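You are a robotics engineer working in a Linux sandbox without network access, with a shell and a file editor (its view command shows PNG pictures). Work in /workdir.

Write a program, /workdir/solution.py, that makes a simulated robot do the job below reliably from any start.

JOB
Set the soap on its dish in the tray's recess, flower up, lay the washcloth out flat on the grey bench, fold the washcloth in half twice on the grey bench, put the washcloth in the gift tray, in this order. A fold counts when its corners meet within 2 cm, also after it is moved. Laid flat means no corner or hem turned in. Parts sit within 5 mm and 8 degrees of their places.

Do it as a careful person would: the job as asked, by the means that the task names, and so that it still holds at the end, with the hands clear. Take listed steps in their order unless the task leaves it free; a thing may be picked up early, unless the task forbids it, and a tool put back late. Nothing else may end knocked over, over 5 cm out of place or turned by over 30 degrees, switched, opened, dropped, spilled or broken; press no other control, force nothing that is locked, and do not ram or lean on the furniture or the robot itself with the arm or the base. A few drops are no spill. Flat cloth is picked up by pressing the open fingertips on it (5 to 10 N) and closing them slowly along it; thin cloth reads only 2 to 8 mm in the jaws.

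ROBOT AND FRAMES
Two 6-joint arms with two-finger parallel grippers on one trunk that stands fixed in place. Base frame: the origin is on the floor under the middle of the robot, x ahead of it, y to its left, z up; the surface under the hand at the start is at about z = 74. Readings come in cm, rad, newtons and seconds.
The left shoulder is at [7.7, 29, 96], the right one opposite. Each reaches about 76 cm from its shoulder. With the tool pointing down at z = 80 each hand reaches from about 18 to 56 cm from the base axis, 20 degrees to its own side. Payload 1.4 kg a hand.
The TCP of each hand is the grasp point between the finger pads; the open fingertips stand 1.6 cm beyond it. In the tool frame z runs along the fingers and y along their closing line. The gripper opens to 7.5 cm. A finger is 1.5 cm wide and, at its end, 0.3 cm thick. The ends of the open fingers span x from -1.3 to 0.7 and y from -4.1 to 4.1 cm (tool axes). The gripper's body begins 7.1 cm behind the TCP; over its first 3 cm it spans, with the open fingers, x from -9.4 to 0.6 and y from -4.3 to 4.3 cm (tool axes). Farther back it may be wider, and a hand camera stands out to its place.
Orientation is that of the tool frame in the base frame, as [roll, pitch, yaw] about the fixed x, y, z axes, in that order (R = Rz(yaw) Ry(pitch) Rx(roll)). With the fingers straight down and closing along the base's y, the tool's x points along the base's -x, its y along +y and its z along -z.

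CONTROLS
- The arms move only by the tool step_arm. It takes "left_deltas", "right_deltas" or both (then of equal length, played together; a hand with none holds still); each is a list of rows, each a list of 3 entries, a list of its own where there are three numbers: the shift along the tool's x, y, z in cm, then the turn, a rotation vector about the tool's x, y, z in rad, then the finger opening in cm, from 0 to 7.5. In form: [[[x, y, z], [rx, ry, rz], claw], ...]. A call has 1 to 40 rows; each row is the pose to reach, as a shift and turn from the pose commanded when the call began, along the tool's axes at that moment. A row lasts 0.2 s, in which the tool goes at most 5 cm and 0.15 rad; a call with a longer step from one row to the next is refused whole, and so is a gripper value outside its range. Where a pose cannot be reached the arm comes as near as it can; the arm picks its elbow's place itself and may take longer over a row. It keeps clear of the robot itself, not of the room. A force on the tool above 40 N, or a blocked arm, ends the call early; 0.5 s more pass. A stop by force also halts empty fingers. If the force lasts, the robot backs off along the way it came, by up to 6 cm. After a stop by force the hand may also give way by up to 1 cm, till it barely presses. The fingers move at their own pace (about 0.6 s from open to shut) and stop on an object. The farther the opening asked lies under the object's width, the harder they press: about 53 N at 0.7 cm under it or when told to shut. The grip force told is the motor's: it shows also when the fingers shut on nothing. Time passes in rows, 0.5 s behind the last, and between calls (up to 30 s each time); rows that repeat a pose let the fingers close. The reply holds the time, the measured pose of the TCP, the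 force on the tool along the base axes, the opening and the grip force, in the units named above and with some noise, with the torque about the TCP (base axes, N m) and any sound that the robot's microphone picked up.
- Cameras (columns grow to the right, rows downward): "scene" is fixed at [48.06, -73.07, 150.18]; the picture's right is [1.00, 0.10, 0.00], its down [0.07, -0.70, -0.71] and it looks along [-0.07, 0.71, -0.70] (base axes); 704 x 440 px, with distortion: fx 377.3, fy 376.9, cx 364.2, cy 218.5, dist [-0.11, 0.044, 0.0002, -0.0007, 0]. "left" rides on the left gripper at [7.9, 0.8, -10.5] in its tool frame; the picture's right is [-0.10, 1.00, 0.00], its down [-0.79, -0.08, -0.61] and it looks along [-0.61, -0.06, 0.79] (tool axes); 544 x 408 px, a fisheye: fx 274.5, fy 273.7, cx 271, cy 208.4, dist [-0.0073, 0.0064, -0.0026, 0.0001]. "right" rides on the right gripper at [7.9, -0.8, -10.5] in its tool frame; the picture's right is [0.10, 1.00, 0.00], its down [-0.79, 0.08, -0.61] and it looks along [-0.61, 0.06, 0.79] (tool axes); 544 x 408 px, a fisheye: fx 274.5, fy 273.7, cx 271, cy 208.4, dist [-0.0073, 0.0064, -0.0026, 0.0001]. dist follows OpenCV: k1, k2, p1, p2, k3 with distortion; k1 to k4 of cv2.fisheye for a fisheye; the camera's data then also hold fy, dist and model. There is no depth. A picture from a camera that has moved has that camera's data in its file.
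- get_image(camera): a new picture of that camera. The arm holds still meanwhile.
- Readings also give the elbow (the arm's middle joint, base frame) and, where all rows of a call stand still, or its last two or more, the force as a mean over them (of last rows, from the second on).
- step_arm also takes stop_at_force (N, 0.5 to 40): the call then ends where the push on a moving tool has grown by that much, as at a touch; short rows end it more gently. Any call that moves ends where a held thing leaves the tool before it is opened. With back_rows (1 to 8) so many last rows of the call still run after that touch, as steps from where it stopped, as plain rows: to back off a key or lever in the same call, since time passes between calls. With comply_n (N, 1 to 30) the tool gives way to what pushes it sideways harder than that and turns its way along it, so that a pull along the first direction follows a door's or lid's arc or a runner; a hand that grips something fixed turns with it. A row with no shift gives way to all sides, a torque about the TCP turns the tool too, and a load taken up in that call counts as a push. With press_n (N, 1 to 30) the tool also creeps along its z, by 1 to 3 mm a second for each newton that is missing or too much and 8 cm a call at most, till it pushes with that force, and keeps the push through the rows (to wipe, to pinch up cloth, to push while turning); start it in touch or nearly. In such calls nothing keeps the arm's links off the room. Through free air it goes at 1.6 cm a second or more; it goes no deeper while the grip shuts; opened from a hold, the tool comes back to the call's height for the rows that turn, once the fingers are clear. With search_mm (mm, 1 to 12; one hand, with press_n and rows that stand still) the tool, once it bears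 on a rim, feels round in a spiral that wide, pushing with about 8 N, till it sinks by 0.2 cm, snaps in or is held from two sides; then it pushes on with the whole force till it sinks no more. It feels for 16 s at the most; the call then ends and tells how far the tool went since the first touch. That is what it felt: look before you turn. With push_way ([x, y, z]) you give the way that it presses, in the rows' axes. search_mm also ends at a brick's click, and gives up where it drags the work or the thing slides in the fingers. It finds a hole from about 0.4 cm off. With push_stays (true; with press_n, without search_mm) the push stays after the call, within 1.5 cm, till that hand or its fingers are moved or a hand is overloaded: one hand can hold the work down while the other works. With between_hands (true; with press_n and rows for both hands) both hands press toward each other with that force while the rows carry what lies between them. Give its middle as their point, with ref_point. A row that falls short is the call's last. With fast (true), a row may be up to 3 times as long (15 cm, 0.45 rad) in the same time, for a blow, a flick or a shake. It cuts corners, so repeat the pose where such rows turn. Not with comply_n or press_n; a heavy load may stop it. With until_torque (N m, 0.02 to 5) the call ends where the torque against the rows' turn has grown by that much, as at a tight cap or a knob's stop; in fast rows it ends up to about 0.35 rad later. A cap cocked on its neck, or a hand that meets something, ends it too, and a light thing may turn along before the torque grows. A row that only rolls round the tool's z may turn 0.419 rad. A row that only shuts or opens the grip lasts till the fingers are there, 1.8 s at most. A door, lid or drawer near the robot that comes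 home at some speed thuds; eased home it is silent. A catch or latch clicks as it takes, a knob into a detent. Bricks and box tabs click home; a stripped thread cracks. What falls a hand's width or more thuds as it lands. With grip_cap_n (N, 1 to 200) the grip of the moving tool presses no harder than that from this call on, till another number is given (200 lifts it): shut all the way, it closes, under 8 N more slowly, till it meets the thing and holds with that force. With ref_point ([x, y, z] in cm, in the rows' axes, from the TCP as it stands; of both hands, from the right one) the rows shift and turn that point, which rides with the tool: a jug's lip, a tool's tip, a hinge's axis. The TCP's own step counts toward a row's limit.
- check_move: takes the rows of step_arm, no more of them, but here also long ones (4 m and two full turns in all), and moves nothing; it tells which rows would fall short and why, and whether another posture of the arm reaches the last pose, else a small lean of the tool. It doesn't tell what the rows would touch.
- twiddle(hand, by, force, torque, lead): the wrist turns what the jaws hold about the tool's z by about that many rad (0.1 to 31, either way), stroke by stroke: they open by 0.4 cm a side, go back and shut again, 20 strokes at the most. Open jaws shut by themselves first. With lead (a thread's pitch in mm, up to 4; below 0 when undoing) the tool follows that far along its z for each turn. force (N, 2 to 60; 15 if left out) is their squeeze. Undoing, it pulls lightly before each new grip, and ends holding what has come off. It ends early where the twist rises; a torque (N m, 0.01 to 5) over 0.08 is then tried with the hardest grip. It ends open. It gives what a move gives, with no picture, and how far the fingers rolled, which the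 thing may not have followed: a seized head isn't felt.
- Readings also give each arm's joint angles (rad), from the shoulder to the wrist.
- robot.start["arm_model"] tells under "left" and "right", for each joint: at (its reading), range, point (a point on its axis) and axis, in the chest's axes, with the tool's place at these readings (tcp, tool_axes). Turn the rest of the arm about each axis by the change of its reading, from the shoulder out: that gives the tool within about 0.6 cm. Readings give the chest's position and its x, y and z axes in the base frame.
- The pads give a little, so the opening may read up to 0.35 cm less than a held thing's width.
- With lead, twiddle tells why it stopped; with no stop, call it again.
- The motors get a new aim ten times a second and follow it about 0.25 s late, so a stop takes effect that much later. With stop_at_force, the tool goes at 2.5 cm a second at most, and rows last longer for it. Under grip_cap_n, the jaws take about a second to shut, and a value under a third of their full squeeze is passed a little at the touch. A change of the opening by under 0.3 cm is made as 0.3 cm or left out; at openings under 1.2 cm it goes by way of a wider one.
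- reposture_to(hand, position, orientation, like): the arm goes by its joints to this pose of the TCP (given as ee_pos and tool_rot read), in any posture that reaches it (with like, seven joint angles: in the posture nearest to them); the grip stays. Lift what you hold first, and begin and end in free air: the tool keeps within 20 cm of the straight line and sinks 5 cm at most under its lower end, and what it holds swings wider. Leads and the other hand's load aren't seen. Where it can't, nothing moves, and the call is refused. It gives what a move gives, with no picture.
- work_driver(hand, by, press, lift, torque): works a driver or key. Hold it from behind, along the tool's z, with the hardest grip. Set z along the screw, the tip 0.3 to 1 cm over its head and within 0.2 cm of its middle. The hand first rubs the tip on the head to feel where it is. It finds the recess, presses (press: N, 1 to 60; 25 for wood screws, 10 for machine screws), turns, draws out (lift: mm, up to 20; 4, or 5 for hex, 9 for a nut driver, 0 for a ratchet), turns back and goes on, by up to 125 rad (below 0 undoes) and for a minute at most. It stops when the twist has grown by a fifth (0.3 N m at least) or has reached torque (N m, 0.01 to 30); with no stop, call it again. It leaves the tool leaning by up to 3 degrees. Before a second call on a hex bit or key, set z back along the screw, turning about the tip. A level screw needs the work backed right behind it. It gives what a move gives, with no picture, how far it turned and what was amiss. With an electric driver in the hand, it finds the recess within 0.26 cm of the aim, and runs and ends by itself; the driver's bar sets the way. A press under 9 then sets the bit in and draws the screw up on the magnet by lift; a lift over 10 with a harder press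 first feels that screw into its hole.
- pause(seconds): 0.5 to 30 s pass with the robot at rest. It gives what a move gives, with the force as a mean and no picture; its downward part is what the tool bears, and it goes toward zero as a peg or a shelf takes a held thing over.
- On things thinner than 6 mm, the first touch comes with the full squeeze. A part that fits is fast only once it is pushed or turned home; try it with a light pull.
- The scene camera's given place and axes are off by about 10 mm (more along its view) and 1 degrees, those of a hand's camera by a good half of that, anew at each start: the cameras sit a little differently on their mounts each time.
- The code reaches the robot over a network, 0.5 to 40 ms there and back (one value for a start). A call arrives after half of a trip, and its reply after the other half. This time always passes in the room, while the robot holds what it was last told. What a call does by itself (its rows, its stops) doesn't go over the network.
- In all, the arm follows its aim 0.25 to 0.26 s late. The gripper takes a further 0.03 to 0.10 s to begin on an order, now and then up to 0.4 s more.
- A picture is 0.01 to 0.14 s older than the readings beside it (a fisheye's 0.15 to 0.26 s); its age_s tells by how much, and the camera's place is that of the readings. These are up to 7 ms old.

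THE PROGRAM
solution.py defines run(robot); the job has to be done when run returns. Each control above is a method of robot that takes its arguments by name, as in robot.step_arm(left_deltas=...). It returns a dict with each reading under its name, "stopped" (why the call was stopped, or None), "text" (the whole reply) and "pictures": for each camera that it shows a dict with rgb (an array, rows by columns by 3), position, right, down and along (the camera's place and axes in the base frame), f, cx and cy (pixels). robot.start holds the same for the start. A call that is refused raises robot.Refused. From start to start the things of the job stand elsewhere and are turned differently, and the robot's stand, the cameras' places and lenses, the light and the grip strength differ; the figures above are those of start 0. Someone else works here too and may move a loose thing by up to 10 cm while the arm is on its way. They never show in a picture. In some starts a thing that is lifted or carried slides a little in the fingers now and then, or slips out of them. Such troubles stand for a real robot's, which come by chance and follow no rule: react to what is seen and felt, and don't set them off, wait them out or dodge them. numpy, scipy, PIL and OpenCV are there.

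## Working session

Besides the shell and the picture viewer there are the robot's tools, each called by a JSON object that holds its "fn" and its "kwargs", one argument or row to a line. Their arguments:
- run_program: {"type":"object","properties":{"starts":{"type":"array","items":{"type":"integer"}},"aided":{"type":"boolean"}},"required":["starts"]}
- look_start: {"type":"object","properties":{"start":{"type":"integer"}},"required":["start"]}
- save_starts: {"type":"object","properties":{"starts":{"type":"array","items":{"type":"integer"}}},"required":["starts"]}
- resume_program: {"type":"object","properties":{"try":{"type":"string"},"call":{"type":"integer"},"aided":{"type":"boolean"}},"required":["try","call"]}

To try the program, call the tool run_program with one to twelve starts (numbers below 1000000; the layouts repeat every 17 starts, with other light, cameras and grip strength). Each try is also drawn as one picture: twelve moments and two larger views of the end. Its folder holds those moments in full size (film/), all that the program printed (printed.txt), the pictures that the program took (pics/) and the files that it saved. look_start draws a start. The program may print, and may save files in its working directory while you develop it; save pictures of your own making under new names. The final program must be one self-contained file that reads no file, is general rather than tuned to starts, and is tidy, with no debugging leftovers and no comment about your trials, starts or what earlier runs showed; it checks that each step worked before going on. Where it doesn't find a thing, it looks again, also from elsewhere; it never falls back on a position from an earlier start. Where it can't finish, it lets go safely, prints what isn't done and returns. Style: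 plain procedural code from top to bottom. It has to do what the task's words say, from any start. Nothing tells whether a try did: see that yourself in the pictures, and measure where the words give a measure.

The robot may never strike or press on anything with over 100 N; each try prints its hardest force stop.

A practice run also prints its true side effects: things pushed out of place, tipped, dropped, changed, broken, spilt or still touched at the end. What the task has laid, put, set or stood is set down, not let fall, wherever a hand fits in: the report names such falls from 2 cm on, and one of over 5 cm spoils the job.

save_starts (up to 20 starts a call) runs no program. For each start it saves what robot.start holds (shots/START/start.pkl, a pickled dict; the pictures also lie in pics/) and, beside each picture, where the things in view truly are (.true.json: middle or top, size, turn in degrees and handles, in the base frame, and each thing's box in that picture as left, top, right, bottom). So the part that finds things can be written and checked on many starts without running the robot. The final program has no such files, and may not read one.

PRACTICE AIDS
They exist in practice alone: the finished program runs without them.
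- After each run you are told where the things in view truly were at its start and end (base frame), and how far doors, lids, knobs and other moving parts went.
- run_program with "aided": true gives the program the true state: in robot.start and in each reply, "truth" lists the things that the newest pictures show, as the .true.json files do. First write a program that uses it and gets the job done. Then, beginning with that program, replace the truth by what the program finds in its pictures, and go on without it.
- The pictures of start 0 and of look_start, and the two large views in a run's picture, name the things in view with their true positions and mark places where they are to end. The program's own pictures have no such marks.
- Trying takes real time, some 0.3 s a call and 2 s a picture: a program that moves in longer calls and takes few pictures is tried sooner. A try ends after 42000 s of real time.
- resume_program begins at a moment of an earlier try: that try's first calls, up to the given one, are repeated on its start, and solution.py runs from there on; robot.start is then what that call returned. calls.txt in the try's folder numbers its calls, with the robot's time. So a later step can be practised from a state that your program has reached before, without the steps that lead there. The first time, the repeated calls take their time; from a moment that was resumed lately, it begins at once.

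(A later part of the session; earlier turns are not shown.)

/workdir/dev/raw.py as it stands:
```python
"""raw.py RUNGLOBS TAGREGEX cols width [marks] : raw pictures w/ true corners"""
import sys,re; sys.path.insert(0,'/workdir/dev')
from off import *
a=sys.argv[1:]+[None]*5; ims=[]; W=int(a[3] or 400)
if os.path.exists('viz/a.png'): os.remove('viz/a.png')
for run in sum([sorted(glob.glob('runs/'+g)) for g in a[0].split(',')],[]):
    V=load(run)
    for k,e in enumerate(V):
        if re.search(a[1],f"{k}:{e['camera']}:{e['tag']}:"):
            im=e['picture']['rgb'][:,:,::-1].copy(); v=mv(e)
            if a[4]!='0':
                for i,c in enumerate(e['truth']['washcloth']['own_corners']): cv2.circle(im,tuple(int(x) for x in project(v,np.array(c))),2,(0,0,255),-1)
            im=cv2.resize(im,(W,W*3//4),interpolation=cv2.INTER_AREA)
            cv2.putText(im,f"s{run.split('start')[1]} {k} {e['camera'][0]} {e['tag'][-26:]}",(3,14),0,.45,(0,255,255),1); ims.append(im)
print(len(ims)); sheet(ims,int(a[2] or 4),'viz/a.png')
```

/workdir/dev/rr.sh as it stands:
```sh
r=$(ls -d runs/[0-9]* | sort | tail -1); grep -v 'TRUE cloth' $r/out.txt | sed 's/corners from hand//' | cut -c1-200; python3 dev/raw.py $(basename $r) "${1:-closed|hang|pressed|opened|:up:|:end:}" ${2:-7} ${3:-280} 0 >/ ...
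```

```bash
cd /workdir; sh dev/rr.sh 'closed|hang|down|pressed|:up:' 5 380 >/dev/null; cat src/60_cloth.py; cat src/70_spread.py
```

```text
# ---------------------------------------------------------------- seeing the cloth

CLOTH_Z = BENCH_Z + CLOTH_LAYER
OUTLINE_STEP = 0.25


def cloth_shape(views, z=CLOTH_Z):
    """The cloth's silhouette on a level: its middle, area and outline, and where that outline is truly seen."""
    layers = np.array([mapped(view, "cloth", z) for view in views])
    known = np.isfinite(layers).sum(0)
    mask = (np.nansum(layers, 0) > 0.55 * known) & (known > 0) & (MAP[..., 0] > world["front"] - 4)
    mask = cv2.morphologyEx(mask.astype(np.uint8), cv2.MORPH_CLOSE, np.ones((3, 3), np.uint8))
    count, labels, stats, _ = cv2.connectedComponentsWithStats(mask)
    if count < 2 or stats[1:, cv2.CC_STAT_AREA].max() * MAP_CELL ** 2 < 25:
        return None
    mask = labels == 1 + stats[1:, cv2.CC_STAT_AREA].argmax()
    contour = max(cv2.findContours(mask.astype(np.uint8), cv2.RETR_EXTERNAL, cv2.CHAIN_APPROX_NONE)[0], key=len)[:, 0]
    points = gaussian_filter1d(MAP[contour[:, 1], contour[:, 0]], 1.5, axis=0, mode="wrap")
    way = np.r_[0, np.cumsum(length(np.diff(points, axis=0)))]
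    points = np.array([np.interp(np.arange(0, way[-1], OUTLINE_STEP), way, column) for column in points.T]).T
    area = cv2.contourArea(points.astype(np.float32), oriented=True)
    points = points if area > 0 else points[::-1]
    tangents = unit(np.roll(points, -2, 0) - np.roll(points, 2, 0))
    points = points + MAP_CELL / 2 * tangents @ [[0, -1], [1, 0]]
    return {"points": points, "tangents": tangents, "seen": on_map(distance_to(known == 0), points) > 0.6,
            "middle": MAP[mask].mean(0), "area": abs(area), "mask": mask}


def seen_shape(views, z=CLOTH_Z):
    shape = cloth_shape(views, z)
    if shape is None:
        raise Mishap("the washcloth is not where it was expected")
    return shape


def bends(shape, reach=4.0):
    """At each point of the outline: the angle it makes, the way inward, and how crooked its two edges are."""
    points, steps = shape["points"], int(reach / OUTLINE_STEP)
    edges, crooked, seen = [], 0.0, shape["seen"].copy()
    for sense in (-1, 1):
        near, far = np.roll(points, 3 * sense, 0), np.roll(points, steps * sense, 0)
        edges.append(unit(far - near))
        for i in range(steps):
            off = np.roll(points, i * sense, 0) - near
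            crooked = np.maximum(crooked, np.abs(off[:, 0] * edges[-1][:, 1] - off[:, 1] * edges[-1][:, 0]))
            seen &= np.roll(shape["seen"], i * sense)
    angles = (heading(edges[1].T) - heading(edges[0].T)) % 360
    return angles, unit(edges[0] + edges[1]), np.where(seen, crooked, 9.0)


def farthest(shape, way):
    return shape["points"][np.argmax(shape["points"] @ way)]


def fit_corner(shape, corner, ways, span=7.0):
    """Fits the two edges that leave a corner about along these ways. Gives corner and ways, or None."""
    for reach in (2.5, 1.0, 0.5):
        lines = []
        for way in ways:
            along, off = (shape["points"] - corner) @ way, (shape["points"] - corner) @ across(way)
            near = (shape["seen"] & (along > 1.2) & (along < span) & (np.abs(off) < reach + 0.1 * along)
                    & (np.abs(shape["tangents"] @ way) > 0.8))
            if near.sum() < 8:
                return None
            slope, shift = np.polyfit(along[near], off[near], 1)
            lines.append((corner + shift * across(way), unit(way + np.clip(slope, -0.35, 0.35) * across(way))))
        (first, first_way), (second, second_way) = lines
        corner = first + first_way * np.linalg.lstsq(np.c_[first_way, -second_way], second - first, rcond=None)[0][0]
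    return corner, first_way, second_way


def fit_sheet(shape):
    """The four corners of a silhouette that is about a rectangle: near left, near right, far right, far left."""
    middle, _, turn = cv2.minAreaRect(shape["points"].astype(np.float32))
    ahead = towards(wrap(turn, 90))
    corners = []
    for forth, aside in ((-1, 1), (-1, -1), (1, -1), (1, 1)):
        ways = -forth * ahead, -aside * across(ahead)
        tip = farthest(shape, -ways[0] - ways[1])
        fit = fit_corner(shape, tip, ways)
        corners.append(tip if fit is None or length(fit[0] - tip) > 3 else fit[0])
    return np.array(corners)


def sheet_axes(corners):
    """The way ahead and the way to the left along a sheet's edges."""
    ahead = corners[2] + corners[3] - corners[0] - corners[1]
    left = corners[0] + corners[3] - corners[1] - corners[2]
    ahead = unit(ahead - across(left))
    return ahead, across(ahead)


def sheet_faults(shape, corners):
    """A sheet's sides (left, near, right, far), and how far its silhouette strays from their outline."""
    outline = corners.astype(np.float32)
    strays = [abs(cv2.pointPolygonTest(outline, tuple(point), True)) for point in shape["points"][shape["seen"]]]
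    blunt = max(length(shape["points"] - corner).min() for corner in corners)
    return length(corners - np.roll(corners, 1, 0)), max(strays), blunt


def look_down(place, z=CLOTH_Z):
    """Looks at the bench about a place with both hands' cameras, and gives the cloth's silhouette."""
    x, y = np.clip(place[0] - 7, 26, 52), np.clip(place[1], -22, 18)
    low = {hand: raised(aim_of(hand), 86 - aim_of(hand)[2]) for hand in HANDS if aim_of(hand)[2] < 85}
    if low:
        move_both(low)
    move_both({hand: pose_at([x, y + 14 * SIDE[hand]], 102, 0, opening=OPEN) for hand in HANDS})
    return cloth_shape([look(hand) for hand in HANDS], z)


def measure_sheet(place, z=CLOTH_Z):
    """The corners, sides and faults of the cloth, which lies about at a place."""
    shape = look_down(place, z)
    if shape is None:
        raise Mishap("the washcloth is not where it was laid")
    corners = fit_sheet(shape)
    return (corners, *sheet_faults(shape, corners))


def find_cloth():
    """The cloth's silhouette, wherever it lies."""
    park(*HANDS)
    shape = cloth_shape([check_boxes()], BENCH_Z + 1.5)
    for place in ([] if shape is None else [shape["middle"]]) + [(45, 0), (45, -25), (58, 10)]:
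        shape = look_down(place)
        if shape is not None and length(shape["middle"] - place) > 8:
            shape = look_down(shape["middle"])
        if shape is not None:
            return shape
    raise GiveUp("the washcloth was not found")


def find_lane():
    """The y of the middle and of the left side of the bare strip between the tray and the board."""
    near = (world["front"] + 2 < MAP[..., 0]) & (MAP[..., 0] < max(world["front"] + 34, 57))
    right = MAP[near & (beyond_box(MAP, world["tray"], TRAY_SIZE) < 0), 1].max(initial=-40)
    board = np.zeros_like(near) if world["board"] is None else beyond_box(MAP, world["board"], BOARD_SIZE) < 0
    left = MAP[near & board & (MAP[..., 1] > right), 1].min(initial=right + 42)
    return max((left + right) / 2, right + CLOTH_SIDE / 2 + 1.5), left

# ---------------------------------------------------------------- taking hold of the cloth

AHEAD, LEFT = np.array([1.0, 0.0]), np.array([0.0, 1.0])
CLOTH_GRIP = 45
HEM_DEPTH, HEM_ASIDE, HEM_PITCH = 3.3, 1.3, 24
TIP_DEPTH = 3.6
LEAST_OPENING = {1: 0.12, 2: 0.52, 4: 0.9}
PINCH_FORCE = {1: 8, 4: 12}


def holds_cloth(hand):
    return opening_of(hand) > LEAST_OPENING[1]


def pinch(hand, place, yaw, opening, pitch=0.0, layers=1):
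    """Presses the open fingertips on the cloth and closes them along it. Tells whether they hold it."""
    level = level_under("cloth", np.asarray(place)) + CLOTH_LAYER * (2 * layers - 1)
    poses = (pitched(hand, pose_at(place, level + 1.0, yaw + turn, pitch, opening=opening), most=50)
             for turn in (0, 15, -15, 30, -30, 45, -45))
    pose = next((pose for pose in poses if pose is not None), None)
    if pose is None or travel(hand, raised(pose, 3), height=level + 8) or not settle(hand, pose, 0.25, tries=2):
        return False
    openings = [opening] * (7 + layers) + list(np.arange(opening - 0.4, 1.2 + 0.2 * layers, -0.4)) + [0] * 4
    press(hand, PINCH_FORCE[layers], [opened(aim_of(hand), gap) for gap in openings], grip_cap_n=CLOTH_GRIP)
    lift_off(hand, 2.0)
    return opening_of(hand) > LEAST_OPENING[layers]


def smooth_out(hand, opening):
    """Presses a pinched stack down and opens the fingers along it, which flattens the ridge between them."""
    press(hand, 10, [aim_of(hand)] * 15)
    gap = opening_of(hand)
    openings = [gap + 0.6] * 6 + list(np.arange(gap + 1.0, opening, 0.4)) + [opening] * 2
    press(hand, 10, [opened(aim_of(hand), gap) for gap in openings])
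    lift_off(hand, 7.0, step=1.5)


def scoop(hand, edge, inward, yaw, pitch, layers, depth):
    """One fingertip pins the cloth, the other pushes its edge up against it. Tells whether they hold it."""
    thickness = CLOTH_LAYER * layers - 0.08
    pinned = edge + depth * inward
    sense = np.sign(inward @ across(towards(yaw)))

    def closed_to(opening):
        roll = np.degrees(np.arcsin(min(thickness / np.clip(opening, 1.5, depth), 0.35)))
        return pose_at(pinned - inward * opening / 2, BENCH_Z + 1.0 + thickness / 2, yaw, pitch, sense * roll, opening)

    openings = np.arange(depth + 1.3, 1.2, -0.4)
    for opening in openings[[0, -1]]:
        pose = pitched(hand, closed_to(opening))
        if pose is None:
            return False
        pitch = pose[4]
    first = closed_to(openings[0])
    if not settle(hand, first, within=0.2, tries=2):
        return False
    slack = aim_of(hand) - first
    rows = [first] * 8 + [closed_to(opening) for opening in openings[1:]] + [opened(closed_to(0.4 * layers), 0)] * 3
    press(hand, 8, [row + slack for row in rows], grip_cap_n=CLOTH_GRIP)
    lift_off(hand, 2.0)
    return opening_of(hand) > LEAST_OPENING[layers]


def camera_over(hand, place, yaws, z=BENCH_Z + 7.5):
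    """The most upright pose, at this height and one of these yaws, that has the hand's camera over a place."""
    out = towards(outward(hand, place))
    best = (np.inf, None)
    for yaw in yaws:
        for beyond in np.arange(-10.0, 8.0):
            pose = pose_at(place + beyond * out - (tool_axes(yaw, 0, 0) @ CAMERA)[:2], z, yaw, opening=OPEN)
            lean = needed_lean(hand, pose)
            if lean is not None and clear_of_beam(pose, 0.5):
                miss = length(pose[:2] + (leant_axes(hand, pose, lean) @ CAMERA)[:2] - place) + abs(lean) / 10
                best = min(best, (miss, pose), key=lambda pair: pair[0])
    if best[1] is None:
        raise Mishap("the washcloth lies too far off")
    return best[1]


def sight_from_outside(hand, corner, ways):
    """Fits a corner of several layers in a view from outside, where the upper ones do not hide the lowest."""
    for _ in range(3):
        pose = camera_over(hand, corner - 4.0 * ways[0] - 2.5 * ways[1], -SIDE[hand] * np.arange(90, 136, 15))
        travel(hand, pose, height=pose[2] + 3 * (length(aim_of(hand)[:2] - pose[:2]) > 8))
        shape = seen_shape([look(hand)], CLOTH_Z + 0.1)
        tip = farthest(shape, -ways[0] - ways[1])
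        fit = fit_corner(shape, corner if length(tip - corner) < 2.5 else tip, ways)
        if fit is not None and length(fit[0] - corner) < 3.0:
            return fit
        corner = tip
    raise Mishap("the washcloth's corner is not seen")


def take_edge(hand, corner, inward, sideways, aside, yaw, pitch=0.0, layers=1, depth=HEM_DEPTH):
    """Takes the cloth by an edge, so far aside from its corner, after a close look at that corner."""
    def hover():
        above = pose_at(corner + 1.5 * inward + aside * sideways, BENCH_Z + 7, yaw, pitch, opening=OPEN)
        travel(hand, above, height=BENCH_Z + 7)

    for _ in range(3):
        if layers > 1:
            fit = sight_from_outside(hand, corner, (inward, sideways))
            hover()
        else:
            hover()
            fit = fit_corner(seen_shape([look(hand)], BENCH_Z + 0.2), corner, (inward, sideways))
        corner, edge_way = (corner, sideways) if fit is None else (fit[0], fit[2])
        if scoop(hand, corner + aside * edge_way, inward, yaw, pitch, layers, depth):
            return
        let_go({hand: -inward})
    raise Mishap(f"the {hand} hand did not get hold of the washcloth's edge")


def pat(hand, corner, inward, level):
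    """Presses a corner, which springs up when it is let go, flat with the fingertips."""
    place = corner + 3.5 * inward
    yaw = reached_yaw(hand, place, heading(inward) + 90)
    if yaw is not None:
        pose = pitched(hand, pose_at(place, BENCH_Z + 1.2, yaw, opening=2.5))
        travel(hand, raised(pose, level + 2.2 - pose[2]), height=level + 6)
        press(hand, 8, [aim_of(hand)] * 14)
        lift_off(hand, 6.0, step=1.5)


def carry(paths, step=3.0):
    """Takes the hands that hold the cloth through these poses."""
    legs = zip(*[zip([aim_of(hand)] + goals, goals) for hand, goals in paths.items()])
    rows = {hand: [] for hand in paths}
    for leg in legs:
        count = max(len(line(start, goal, step)) for start, goal in leg)
        for hand, (start, goal) in zip(paths, leg):
            rows[hand] += list(np.linspace(start, goal, count + 1)[1:])
    if play(rows) or not all(holds_cloth(hand) for hand in paths):
        raise Mishap("the washcloth slipped from the fingers")


def arrive(goals):
    """Works off what the joints' friction has left of the way to these poses."""
    misses = {hand: goal[:3] - true_tool(hand)[0] for hand, goal in goals.items()}
    if 0.15 < max(length(miss) for miss in misses.values()) < 2.5:
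        move_both({hand: shifted(aim_of(hand), 0.8 * miss) for hand, miss in misses.items()})


def let_go(ways, opening=7.0):
    """Opens the hands, each giving way to the side on which the held hem is to fall, and rises."""
    play({hand: [opened(shifted(aim_of(hand), way * gap / 2), gap) for gap in np.linspace(0, opening, 5)[1:]]
          + [opened(shifted(aim_of(hand), way * opening / 2), opening)] * 2 for hand, way in ways.items()})
    move_both({hand: raised(aim_of(hand), 7) for hand in ways}, step=2.0)


def abreast(stations, middle, width, turns):
    """Poses for both hands, side by side at each x and z, with their own yaw and pitch."""
    return {hand: [pose_at([x, middle + SIDE[hand] * width / 2], z, *turns[hand]) for x, z in stations] for hand in HANDS}


# ---------------------------------------------------------------- laying the cloth out flat

def likely_corners(shape, hint, missed):
    """Points of the cloth's outline with their ways inward, those most like a corner first."""
    angles, inward, crooked = bends(shape)
    points = shape["points"]
    reach = length(points - arms["right"]["base"][:2])
    merit = length(points - shape["middle"]) / 5 - np.abs(angles - 88) / 20 - np.minimum(crooked, 1.0) / 0.3
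    merit -= reach / 12 + np.maximum(reach - 55, 0) / 2 + np.maximum(world["front"] - points[:, 0], 0)
    merit -= sum(length(points - tip) < 3 for tip in missed) * 1.5
    if hint is not None:
        merit += 6 * ramp(length(points - hint), 4.0, 1.0)
    return [(points[i], inward[i] if 45 < angles[i] < 150 else unit(shape["middle"] - points[i])) for i in np.argsort(-merit)]


def reached_yaw(hand, place, yaw):
    """This yaw or the opposite one, whichever the hand reaches a place on the bench with, or None."""
    out = outward(hand, place)
    turns = sorted(wrap(yaw - out + np.array([0, 180])), key=abs)
    return next((out + turn for turn in turns if pitched(hand, pose_at(place, BENCH_Z + 1.2, out + turn)) is not None), None)


def take_a_corner(hint=None, lies_open=False):
    """The right hand takes the likeliest corner. Gives the yaws for trailing the cloth and for spreading it.

    With the first, the cloth's upper face looks to the left; with the second, it hangs ahead and to the left.
    """
    missed = []
    for attempt in range(6):
        shape = find_cloth()
        park("left")
        for tip, way in likely_corners(shape, hint, missed):
            clear = beyond_box(tip - 1.5 * way, world["tray"], TRAY_SIZE) > 2 and (tip - 1.5 * way)[0] > world["front"] + 1.5
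            yaw = reached_yaw("right", tip + 1.5 * way, heading(way) + 90)
            if clear and yaw is not None and (lies_open or attempt > 1):
                travel("right", pose_at(tip + 1.5 * way, BENCH_Z + 7, yaw, opening=OPEN))
                held, yaws = scoop("right", tip, way, yaw, 0.0, 1, TIP_DEPTH), (-10.0, -45.0)
                break
            place = tip + (2.3 + 0.3 * attempt) * way
            yaw = reached_yaw("right", place, heading(way))
            if yaw is not None:
                held = pinch("right", place, yaw, 3.5 + 0.5 * attempt)
                yaws = (75.0, 45.0) if towards(yaw) @ way > 0 else (-65.0, -55.0)
                break
        else:
            break
        if held:
            if beyond_box(tip, world["tray"], TRAY_SIZE) < 0:
                high = raised(aim_of("right"), 30)
                carry({"right": [high, shifted(high, 22 * LEFT)]})
            return yaws
        missed.append(tip)
        let_go({"right": 0 * way})
    raise Mishap("no corner of the washcloth could be taken")


def sight_trail(place):
    """Looks at the trailing cloth with the left hand's camera. Gives its silhouette and its tip."""
    for _ in range(2):
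        travel("left", pose_at(place - 6 * AHEAD, 99, -10, opening=OPEN))
        shape = seen_shape([look("left")])
        at = np.argmax(shape["points"] @ LEFT)
        place = shape["points"][at] - 2 * AHEAD
        if np.roll(shape["seen"], 12 - at)[:25].all():
            break
    return shape, shape["points"][at]


def trail_out(middle, yaw):
    """Hangs the cloth from the right hand and drags it along the bench. Gives its silhouette and its length."""
    start = np.array([max(world["front"] + 15, 42), min(middle + 18, 19)])
    stations = [(start - way * LEFT, z) for way, z in ((14, 95), *[(0, 116)] * 5, (4, 113), (40, 88), (44, 86))]
    carry({"right": [pose_at(place, z, max(yaw, outward("right", place) - 105)) for place, z in stations]})
    shape, tip = sight_trail(start - 5 * LEFT)
    trail = length(tip - stations[-1][0])
    print(f"the cloth trails {trail:.1f} cm")
    return shape, trail


def take_lowest_corner(middle, trail):
    """What hangs lowest is a corner: trailed the other way, it comes to lie before the right hand, which takes it."""
    park("left")
    top = min(BENCH_Z + max(trail, 18.0) + 7, 116)
    stations = ((-11, 116), *[(-13, top)] * 5, (3, top - 12), (14, top - 20), (14, 77))
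    carry({"right": [pose_at([max(world["front"] + 13, 40), middle + y], z, 20) for y, z in stations]})
    let_go({"right": 0 * LEFT}, 4.0)
    return take_a_corner(farthest(find_cloth(), -LEFT), lies_open=True)


def take_beside_tip(shape):
    """The left hand takes the trailing cloth on its far edge, a hand's width from the tip. Tells whether it did."""
    for attempt in range(3):
        points = shape["points"]
        at = np.argmax(points @ LEFT) - int((7.0 - attempt) / OUTLINE_STEP)
        inward = across(unit(points[(at + 6) % len(points)] - points[at - 6]))
        place = points[at] + 1.5 * inward
        yaw = min(wrap(heading(inward) - 20, 180) + 20, outward("left", place) + 100)
        if pinch("left", place, yaw, 4.0 + attempt):
            return True
        let_go({"left": 0 * inward})
        shape = sight_trail(place)[0]
    return False


def take_neighbouring_corner(middle, yaw):
    """Drags the cloth down doubled askew, which frees a corner next to the held one, and takes that.

    Gives the distance between the two corners, or None where no corner came free.
    """
    middle, end = max(middle, -6.0), np.clip(world["front"] + 29, 57, 59)
    turns = {"left": (0, 0), "right": (yaw + 5, 0)}
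    carry(abreast([(42, 101)], middle, 28.5, turns))
    carry(abreast([(26, 102)] * 4 + [(29, 99), (end - 6, 80), (end, 76.5)], middle, 30.5, turns))
    let_go({"left": 0 * LEFT}, 3.0)
    move("left", pose_at([end - 19, middle + 4], 96, -20, opening=OPEN))
    shape, held = seen_shape([look("left")]), true_tool("right")[0][:2]
    angles, _, crooked = bends(shape)
    span = length(shape["points"] - held)
    best = np.argmin(shape["points"][:, 0] / 3 + np.abs(angles - 90) / 20 + np.minimum(crooked, 1.0) / 0.25
                     + np.abs(span - 26.5) / 2)
    print(f"the next corner makes {angles[best]:.0f} degrees, {span[best]:.1f} cm from the held one")
    if not (55 < angles[best] < 130 and 20 < span[best] < 30):
        return None
    corner = shape["points"][best]
    to_held = unit(held - corner)
    yaw = heading(to_held)
    pitch = next((pitch for pitch in (24, 16, 8) if clear_of_beam(pose_at(corner, BENCH_Z + 1, yaw, pitch), 1.5)), 0)
    take_edge("left", corner, across(to_held), to_held, HEM_ASIDE, yaw, pitch)
    return span[best]


def take_two_corners(middle):
    """Gets two neighbouring corners into the hands. Gives the right hand's yaw and the corners' distance."""
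    yaws = take_a_corner(world.pop("corner", None))
    for _ in range(5):
        shape, trail = trail_out(middle, yaws[0])
        if trail > 31.0 and take_beside_tip(shape):
            span = take_neighbouring_corner(middle, yaws[1])
            if span is not None:
                return yaws[1], span
        yaws = take_lowest_corner(middle, trail)
    raise Mishap("two neighbouring corners of the washcloth were not found")


def lay_toward_robot(middle, width, turns):
    """Lifts the cloth by two neighbouring corners, brushes its hem back and lays it down. Gives its middle."""
    end = max(world["front"] + 3.5, 26) + HEM_DEPTH + 0.5
    start = max(np.mean([aim_of(hand)[0] for hand in HANDS]), end + 10)
    carry(abreast([(start, 100), (end + 30, 104), (end + 32, 104)] + [(end + 32, 104)] * 6, middle, width - 0.5, turns))
    carry(abreast([(end + 31, 100), (end + 24, 97.5), (end + 3, 77.5), (end, 75.4)], middle, width, turns), step=2.2)
    let_go({hand: -AHEAD * (turns[hand][1] == HEM_PITCH) for hand in HANDS}, 6.0)
    world["corner"] = np.array([end - HEM_DEPTH, middle + CLOTH_SIDE / 2])
    return world["corner"] + CLOTH_SIDE / 2 * (AHEAD - LEFT)


def take_near_corners(corners):
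    ahead, left = sheet_axes(corners)
    for hand, corner in zip(HANDS, corners):
        take_edge(hand, corner, ahead, -SIDE[hand] * left, HEM_ASIDE, heading(ahead) - 90 * SIDE[hand], HEM_PITCH)


def lay_flat():
    """Lays the cloth out flat between tray and board, from however it lies. Gives its corners."""
    check_boxes()
    middle = find_lane()[0]
    yaw, span = take_two_corners(middle)
    by_hems = {hand: (-90 * SIDE[hand], HEM_PITCH) for hand in HANDS}
    place = lay_toward_robot(middle, min(span + 0.5, 25.0), dict(by_hems, right=(yaw, 14 * (yaw > 0))))
    shortest = 14.5
    for attempt in range(5):
        corners, sides, strays, blunt = measure_sheet(place)
        print(f"laid out with sides {sides.round(1)}, straying {strays:.1f} cm, blunt by {blunt:.1f} cm")
        if attempt > 0 and sides.min() > CLOTH_SIDE - 1.5 and strays < 1.3 and blunt < 1.2:
            return corners
        if attempt == 4 or sides[1] < 21 or sides.min() < min(shortest + 1.5, CLOTH_SIDE - 3):
            break
        shortest = sides.min()
        take_near_corners(corners)
        apart = length(true_tool("left")[0] - true_tool("right")[0])
        place = lay_toward_robot(middle, min(CLOTH_SIDE - 2 * HEM_ASIDE + 0.3, apart + 3.5), by_hems)
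    raise Mishap("the washcloth did not come to lie flat")


def uncover(thing):
    """Lifts the cloth off a thing that may lie under it and puts it down clear of that."""
    hidden = find_cloth()["middle"]
    yaw = take_a_corner()[1]
    carry({"right": [pose_at([max(world["front"] + 12, 40), find_lane()[0] - 4], z, yaw) for z in (98, 117)]})
    view = look("scene")
    found = spot_thing(view, thing)
    room = np.min([length(MAP - (hidden if found is None else found[:2])) - 6, MAP[..., 0] - world["front"],
                   beyond_box(MAP, world["tray"], TRAY_SIZE)], 0)
    if world["board"] is not None:
        room = np.minimum(room, beyond_box(MAP, world["board"], BOARD_SIZE) + 2)
    reach = length(MAP - arms["right"]["base"][:2])
    pile = MAP.reshape(-1, 2)[np.argmax(room - np.maximum(reach - 60, 0) - 50 * (MAP[..., 1] < world["tray"][1]))]
    ends = [pile + 11 * towards(outward("right", pile) + turn) for turn in range(90, 271, 15)]
    end = max(ends, key=lambda end: on_map(room, [end])[0])
    carry({"right": [pose_at(pile, 117, yaw), pose_at(pile, 87, yaw), pose_at(end, BENCH_Z + 2, yaw)]})
    let_go({"right": 0 * end}, 4.0)
    world["corner"] = end + 1.5 * unit(end - pile)
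```

View /workdir/viz/a.png

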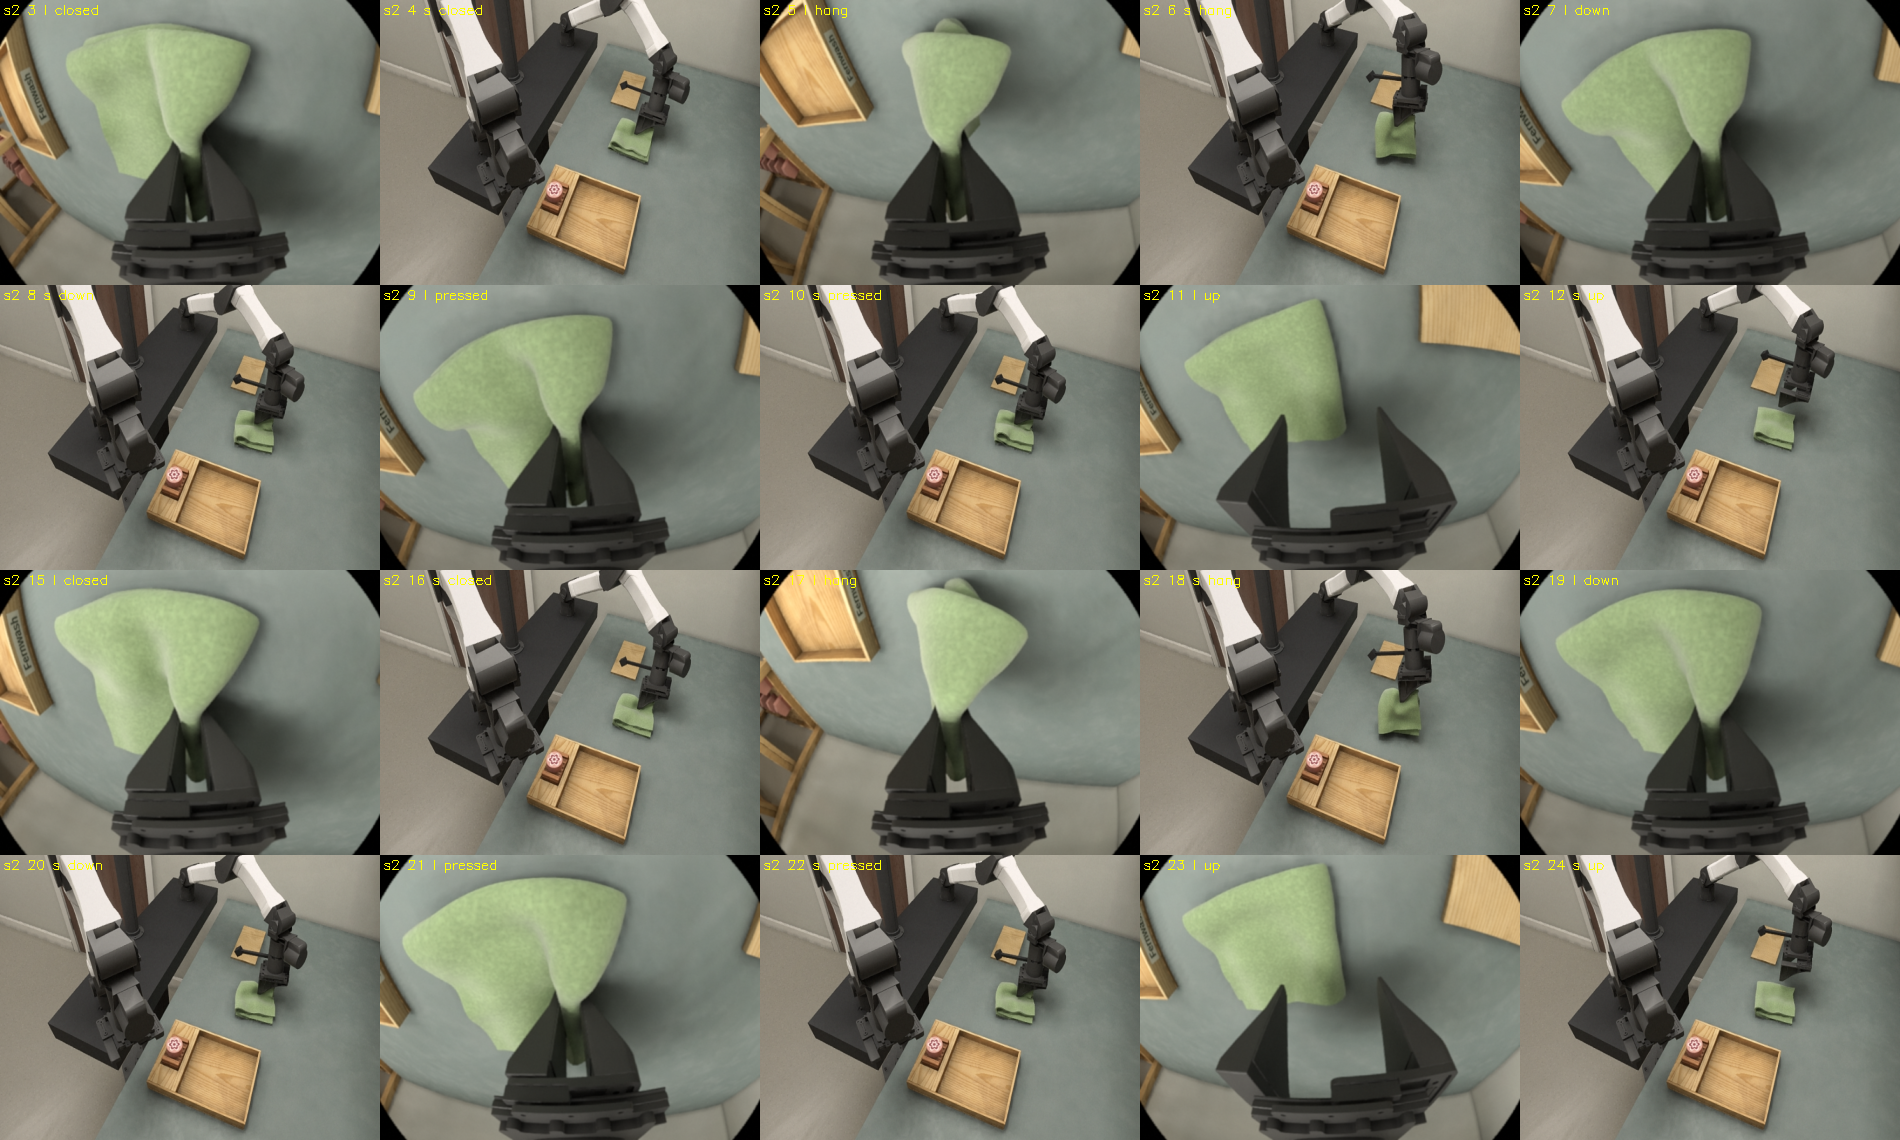

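```bash
cd /workdir; cat dev/d6.py; grep -h -E 'FOLDED|INTRAY|OVER|RESULT' runs/017_start*/out.txt | cut -c1-220 | head -70; sed -n '/def lay_in_tray/,/def check_in_tray/p' /tmp/src_ctx6/80_fold.py
```

```text
_calibrate = calibrate
def calibrate():
    k = key_of(state['robot'])
    if k in CALS:
        load_cal(pickle.loads(CALS[k])); move_both({h: opened(rest_pose(h), OPEN) for h in HANDS})
        world['tray'][3] = wrap(world['tray'][3], 180); world['front'] = find_front_edge(look('scene'))
    else:
        _calibrate(); pickle.dump((k, cal_state()), open('cal.pkl', 'wb'))
def own(): return np.array(truth('washcloth')['own_corners'])
def rel(ahead):
    C = own()[DEV['order']]; return np.c_[(C[1:, :2] - C[0, :2]) @ np.c_[ahead, across(ahead)], C[1:, 2] - C[0, 2]].round(1).tolist()
def spread_xy():
    C = own()[:, :2]; return round(length(C[:, None] - C).max(), 2)
def pictures(name, z=0.0, yaw0=0.0):
    c = own()[:, :2].mean(0)
    for i, (yaw, pitch, off, h) in enumerate(((-45, 20, -1, 81), (0, 25, -1, 81), (90, 25, 0, 81), (130, 0, 0, 81))):
        try:
            pose = pose_at(c + off * towards(yaw0 + yaw), h + z, yaw0 + yaw, pitch, opening=OPEN)
            if i == 3: pose = camera_over('right', c + [4.5, -4.5], [105, 120, 135], h + z)
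            (travel if i == 0 else move)('right', pose)
            tag(f'{name}_p{i}'); look('right')
        except (GiveUp, Mishap) as e: print('pic', i, e)
_smooth = smooth_out
def smooth_out(hand, opening):
    tag('over'); look('right'); print('OVER gap', opening_of(hand), 'pitch', aim_of(hand)[4].round(), rel(towards(world['tray'][3])))
    _smooth(hand, opening)
_fold1 = fold_in_half
def fold_in_half(corners):
    C = own(); near = np.argsort(C[:, 0])[:2]; far = np.argsort(C[:, 0])[2:]
    B, Cc = near[np.argsort(C[near, 1])]; A, D = far[np.argsort(C[far, 1])]; DEV['order'] = [A, B, Cc, D]
    return _fold1(corners)
_lay = lay_in_tray
def lay_in_tray(corners):
    print('FOLDED', rel(sheet_axes(corners)[0]), 'spread', spread_xy())
    park('left'); pictures('fold2')
    ok = True
    try: _lay(corners)
    except Mishap as m:
        ok = False; print('mishap', m)
        if 'neatly' not in str(m): raise
    m = on_tray(COMPARTMENT); print('INTRAY', rel(towards(m[3])), 'spread', spread_xy(), 'ok', ok, 'at', ((own()[:, :2].mean(0) - m[:2]) @ yawed(m[3])[:2, :2]).round(1), 'top', truth('washcloth')['top_z'])
    pictures('tray', 3.0, world['tray'][3])
    DEV['done'] = True; raise Mishap('again')
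class Late(Exception): pass
_carry = carry
def carry(paths, step=3.0):
    if state['readings']['time_s'] > (760 if DEV.get('done') else 860) and 'lay_flat' in DEV['stack']: raise Late()
    _carry(paths, step)
def pack_cloth():
    while state['readings']['time_s'] < 700:
        try:
            corners = lay_flat()
            if DEV.get('done') and state['readings']['time_s'] > 600: return
            lay_in_tray(fold_again(fold_in_half(corners)))
        except Late: return
        except Mishap as mishap:
            print(f"starting over with the washcloth: {mishap}")
            free_hands()
[452 #286] FOLDED [[-0.6, -0.7, 0.6], [-0.2, -0.3, 1.3], [-0.7, 0.6, 2.1]] spread 1.3
[528 #326] INTRAY [[-1.2, -1.1, 0.6], [-0.0, 0.2, 1.1], [-0.5, 1.7, 2.0]] spread 2.79 ok False
[426 #262] FOLDED [[0.4, -0.5, 0.8], [-0.5, -1.0, 1.2], [-0.9, 0.3, 2.1]] spread 1.53
[497 #300] INTRAY [[0.1, -0.7, 0.5], [-0.6, -0.5, 1.1], [-0.1, 2.8, 2.0]] spread 3.5 ok True
[971 #555] FOLDED [[0.5, -0.5, 0.7], [-0.3, -0.8, 1.6], [-0.5, 0.4, 2.1]] spread 1.35
[1045 #596] INTRAY [[0.7, -0.8, 0.5], [0.2, -0.8, 1.1], [0.2, 1.3, 2.1]] spread 2.14 ok True
[403 #250] FOLDED [[-0.3, -0.7, 0.6], [-0.5, -0.7, 1.3], [-1.1, 0.2, 2.0]] spread 1.2
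[473 #289] INTRAY [[-0.9, -1.0, 0.5], [-0.8, -0.5, 1.2], [-0.6, 1.8, 1.9]] spread 2.8 ok True
[463 #277] FOLDED [[-0.3, -0.7, 0.6], [-0.2, -0.4, 1.4], [-0.4, 0.8, 2.1]] spread 1.5
[536 #316] INTRAY [[-0.9, -0.3, 1.8], [-0.5, 0.4, 1.7], [-0.4, 1.8, 2.1]] spread 2.12 ok False
[754 #440] FOLDED [[-0.8, -0.8, 0.8], [-0.5, -0.8, 1.4], [-1.1, 0.4, 2.2]] spread 1.34
[826 #479] INTRAY [[-1.1, -1.1, 0.6], [-0.6, -0.6, 1.1], [-0.7, 1.3, 2.1]] spread 2.47 ok True
[378 #234] FOLDED [[-0.6, -0.9, 0.6], [0.2, -0.9, 1.2], [-0.5, -0.0, 2.1]] spread 1.14
[449 #274] INTRAY [[-0.3, 1.0, 0.6], [0.2, 0.5, 1.1], [0.3, 3.1, 2.0]] spread 3.11 ok True
[425 #277] FOLDED [[0.1, -0.4, 0.6], [-0.1, -0.8, 1.2], [-0.3, 0.3, 2.2]] spread 1.12
[498 #316] INTRAY [[-0.5, -1.3, 0.2], [-0.5, -1.2, 0.8], [-0.7, -0.1, 1.9]] spread 1.36 ok True
[382 #229] FOLDED [[-0.3, -0.7, 0.6], [-0.6, -0.8, 1.2], [-1.8, 0.4, 2.3]] spread 1.84
[474 #278] INTRAY [[-0.7, -2.0, 0.0], [-0.8, -2.0, 0.6], [-1.6, -0.8, 2.0]] spread 2.16 ok False
[446 #280] FOLDED [[0.2, -0.4, 0.6], [-0.4, -2.3, 1.2], [-0.7, -0.9, 1.7]] spread 2.38
[938 #548] FOLDED [[-0.7, -0.8, 0.3], [-0.8, -0.9, 1.5], [-1.8, -0.3, 2.2]] spread 1.8
[1010 #588] INTRAY [[-0.9, -1.0, 0.3], [-0.6, -0.3, 1.2], [-1.5, 0.5, 2.0]] spread 1.65 ok True
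[412 #257] FOLDED [[-0.8, -0.9, 0.6], [-0.6, -1.1, 1.7], [-0.7, -0.0, 2.1]] spread 1.25
[486 #298] INTRAY [[0.1, -1.5, 0.0], [0.7, -1.3, 0.9], [1.7, 1.4, 1.8]] spread 3.31 ok True
[968 #570] FOLDED [[-0.2, -0.4, 0.5], [0.3, -0.9, 1.1], [0.3, 0.4, 1.8]] spread 1.3
[1041 #609] INTRAY [[0.2, -1.8, 0.0], [1.6, -0.8, 1.0], [2.2, 0.8, 1.8]] spread 3.28 ok True
def lay_in_tray(corners):
    """Takes all four layers by their open side and lays the stack into the compartment, its crease first."""
    ahead, left = sheet_axes(corners)
    park(*HANDS)
    check_boxes()
    middle = on_tray(COMPARTMENT)
    tray_ahead, tray_left = towards(middle[3]), across(towards(middle[3]))
    end = middle[:2] + (HALF / 2 - STACK_ASIDE) * tray_ahead - (HALF / 2 - STACK_DEPTH - 0.3) * tray_left
    last = pitched("right", pose_at(end, middle[2] + 2.0, middle[3], roll=8))
    if last is None:
        raise GiveUp("the tray is out of reach")
    take_edge("right", corners[2], left, -ahead, STACK_ASIDE, heading(ahead), last[4], layers=4, depth=STACK_DEPTH)
    pose, hang = aim_of("right"), HALF + 1 - STACK_DEPTH
    path = [shifted(pose, np.r_[2 * left, 5]), pose_at(pose[:2] + 5 * left, 94, pose[3], pose[4])]
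    path += [pose_at(end + (hang + 3) * tray_left, z, middle[3], last[4]) for z in (94, middle[2] + hang + 1.5)]
    carry({"right": path}, step=1.8)
    arc = [pose_at(end + (hang + 3) * (1 - sine) * tray_left, last[2] + (hang - 1) * cosine, middle[3], last[4], 8 * sine)
           for cosine, sine in map(towards, (20, 40, 60, 75, 90))]
    carry({"right": arc}, step=1.5)
    press("right", 8, [aim_of("right")] * 8)
    let_go({"right": -tray_left}, 5.2)
    world["corner"] = middle[:2] + HALF / 2 * (tray_ahead - tray_left)
    pat("right", world["corner"], unit(tray_left - tray_ahead), middle[2] + 2.0)
    move("right", pose_at(middle[:2] - 3.5 * tray_ahead, 97, middle[3], opening=OPEN))
    shape = seen_shape([look("right")], middle[2] + 1.0)
    corners = fit_sheet(shape)
    sides, strays, blunt = sheet_faults(shape, corners)
    print(f"laid in with sides {sides.round(1)}, straying {strays:.1f} cm, blunt by {blunt:.1f} cm")
    if np.abs(sides - HALF - 0.5).max() > 2.5 or beyond_box(corners, middle, np.full(2, COMPARTMENT_SIDE)).max() > 0.3:
        raise Mishap("the folded washcloth does not lie neatly in the tray")


# ---------------------------------------------------------------- the job

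CLOTH_ATTEMPTS = 6


def free_hands():
    """Lowers what the hands still hold to the bench, lets go and draws them back."""
    holding = [hand for hand in HANDS if LEAST_OPENING[1] < opening_of(hand) < 2.5]
    if holding:
        middle = find_lane()[0]
        width = min(length(aim_of("left")[:2] - aim_of("right")[:2]) - 3, 24) if len(holding) == 2 else 0.0
        for z in (max(aim_of(holding[0])[2], 88), BENCH_Z + 3):
            goals = {hand: pose_at([world["front"] + 16, middle + SIDE[hand] * width / 2], z, *aim_of(hand)[3:5])
                     for hand in holding}
            for _ in range(3):
                if not move_both(goals, step=2.0):
                    break
                come_to_rest(holding[0])
    play({hand: [opened(aim_of(hand), OPEN)] * 3 for hand in HANDS})
    park(*HANDS)


def pack_cloth():
    for _ in range(CLOTH_ATTEMPTS):
        try:
            lay_in_tray(fold_again(fold_in_half(lay_flat())))
            return
        except Mishap as mishap:
            print(f"starting over with the washcloth: {mishap}")
            free_hands()
    raise GiveUp("the washcloth would not come out right")


def run(robot):
    begin(robot)
    to_do = ["dish in the recess", "soap on the dish", "washcloth laid flat, folded twice and in the tray"]
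    try:
        calibrate()
        for thing in ("dish", "soap"):
            put_in_tray(thing)
            to_do.pop(0)
        pack_cloth()
        to_do.pop(0)
    except (GiveUp, Mishap, robot.Refused) as trouble:
        print(f"stopped: {trouble}")
    free_hands()
    print("not done: " + "; ".join(to_do) if to_do else "all done")
```

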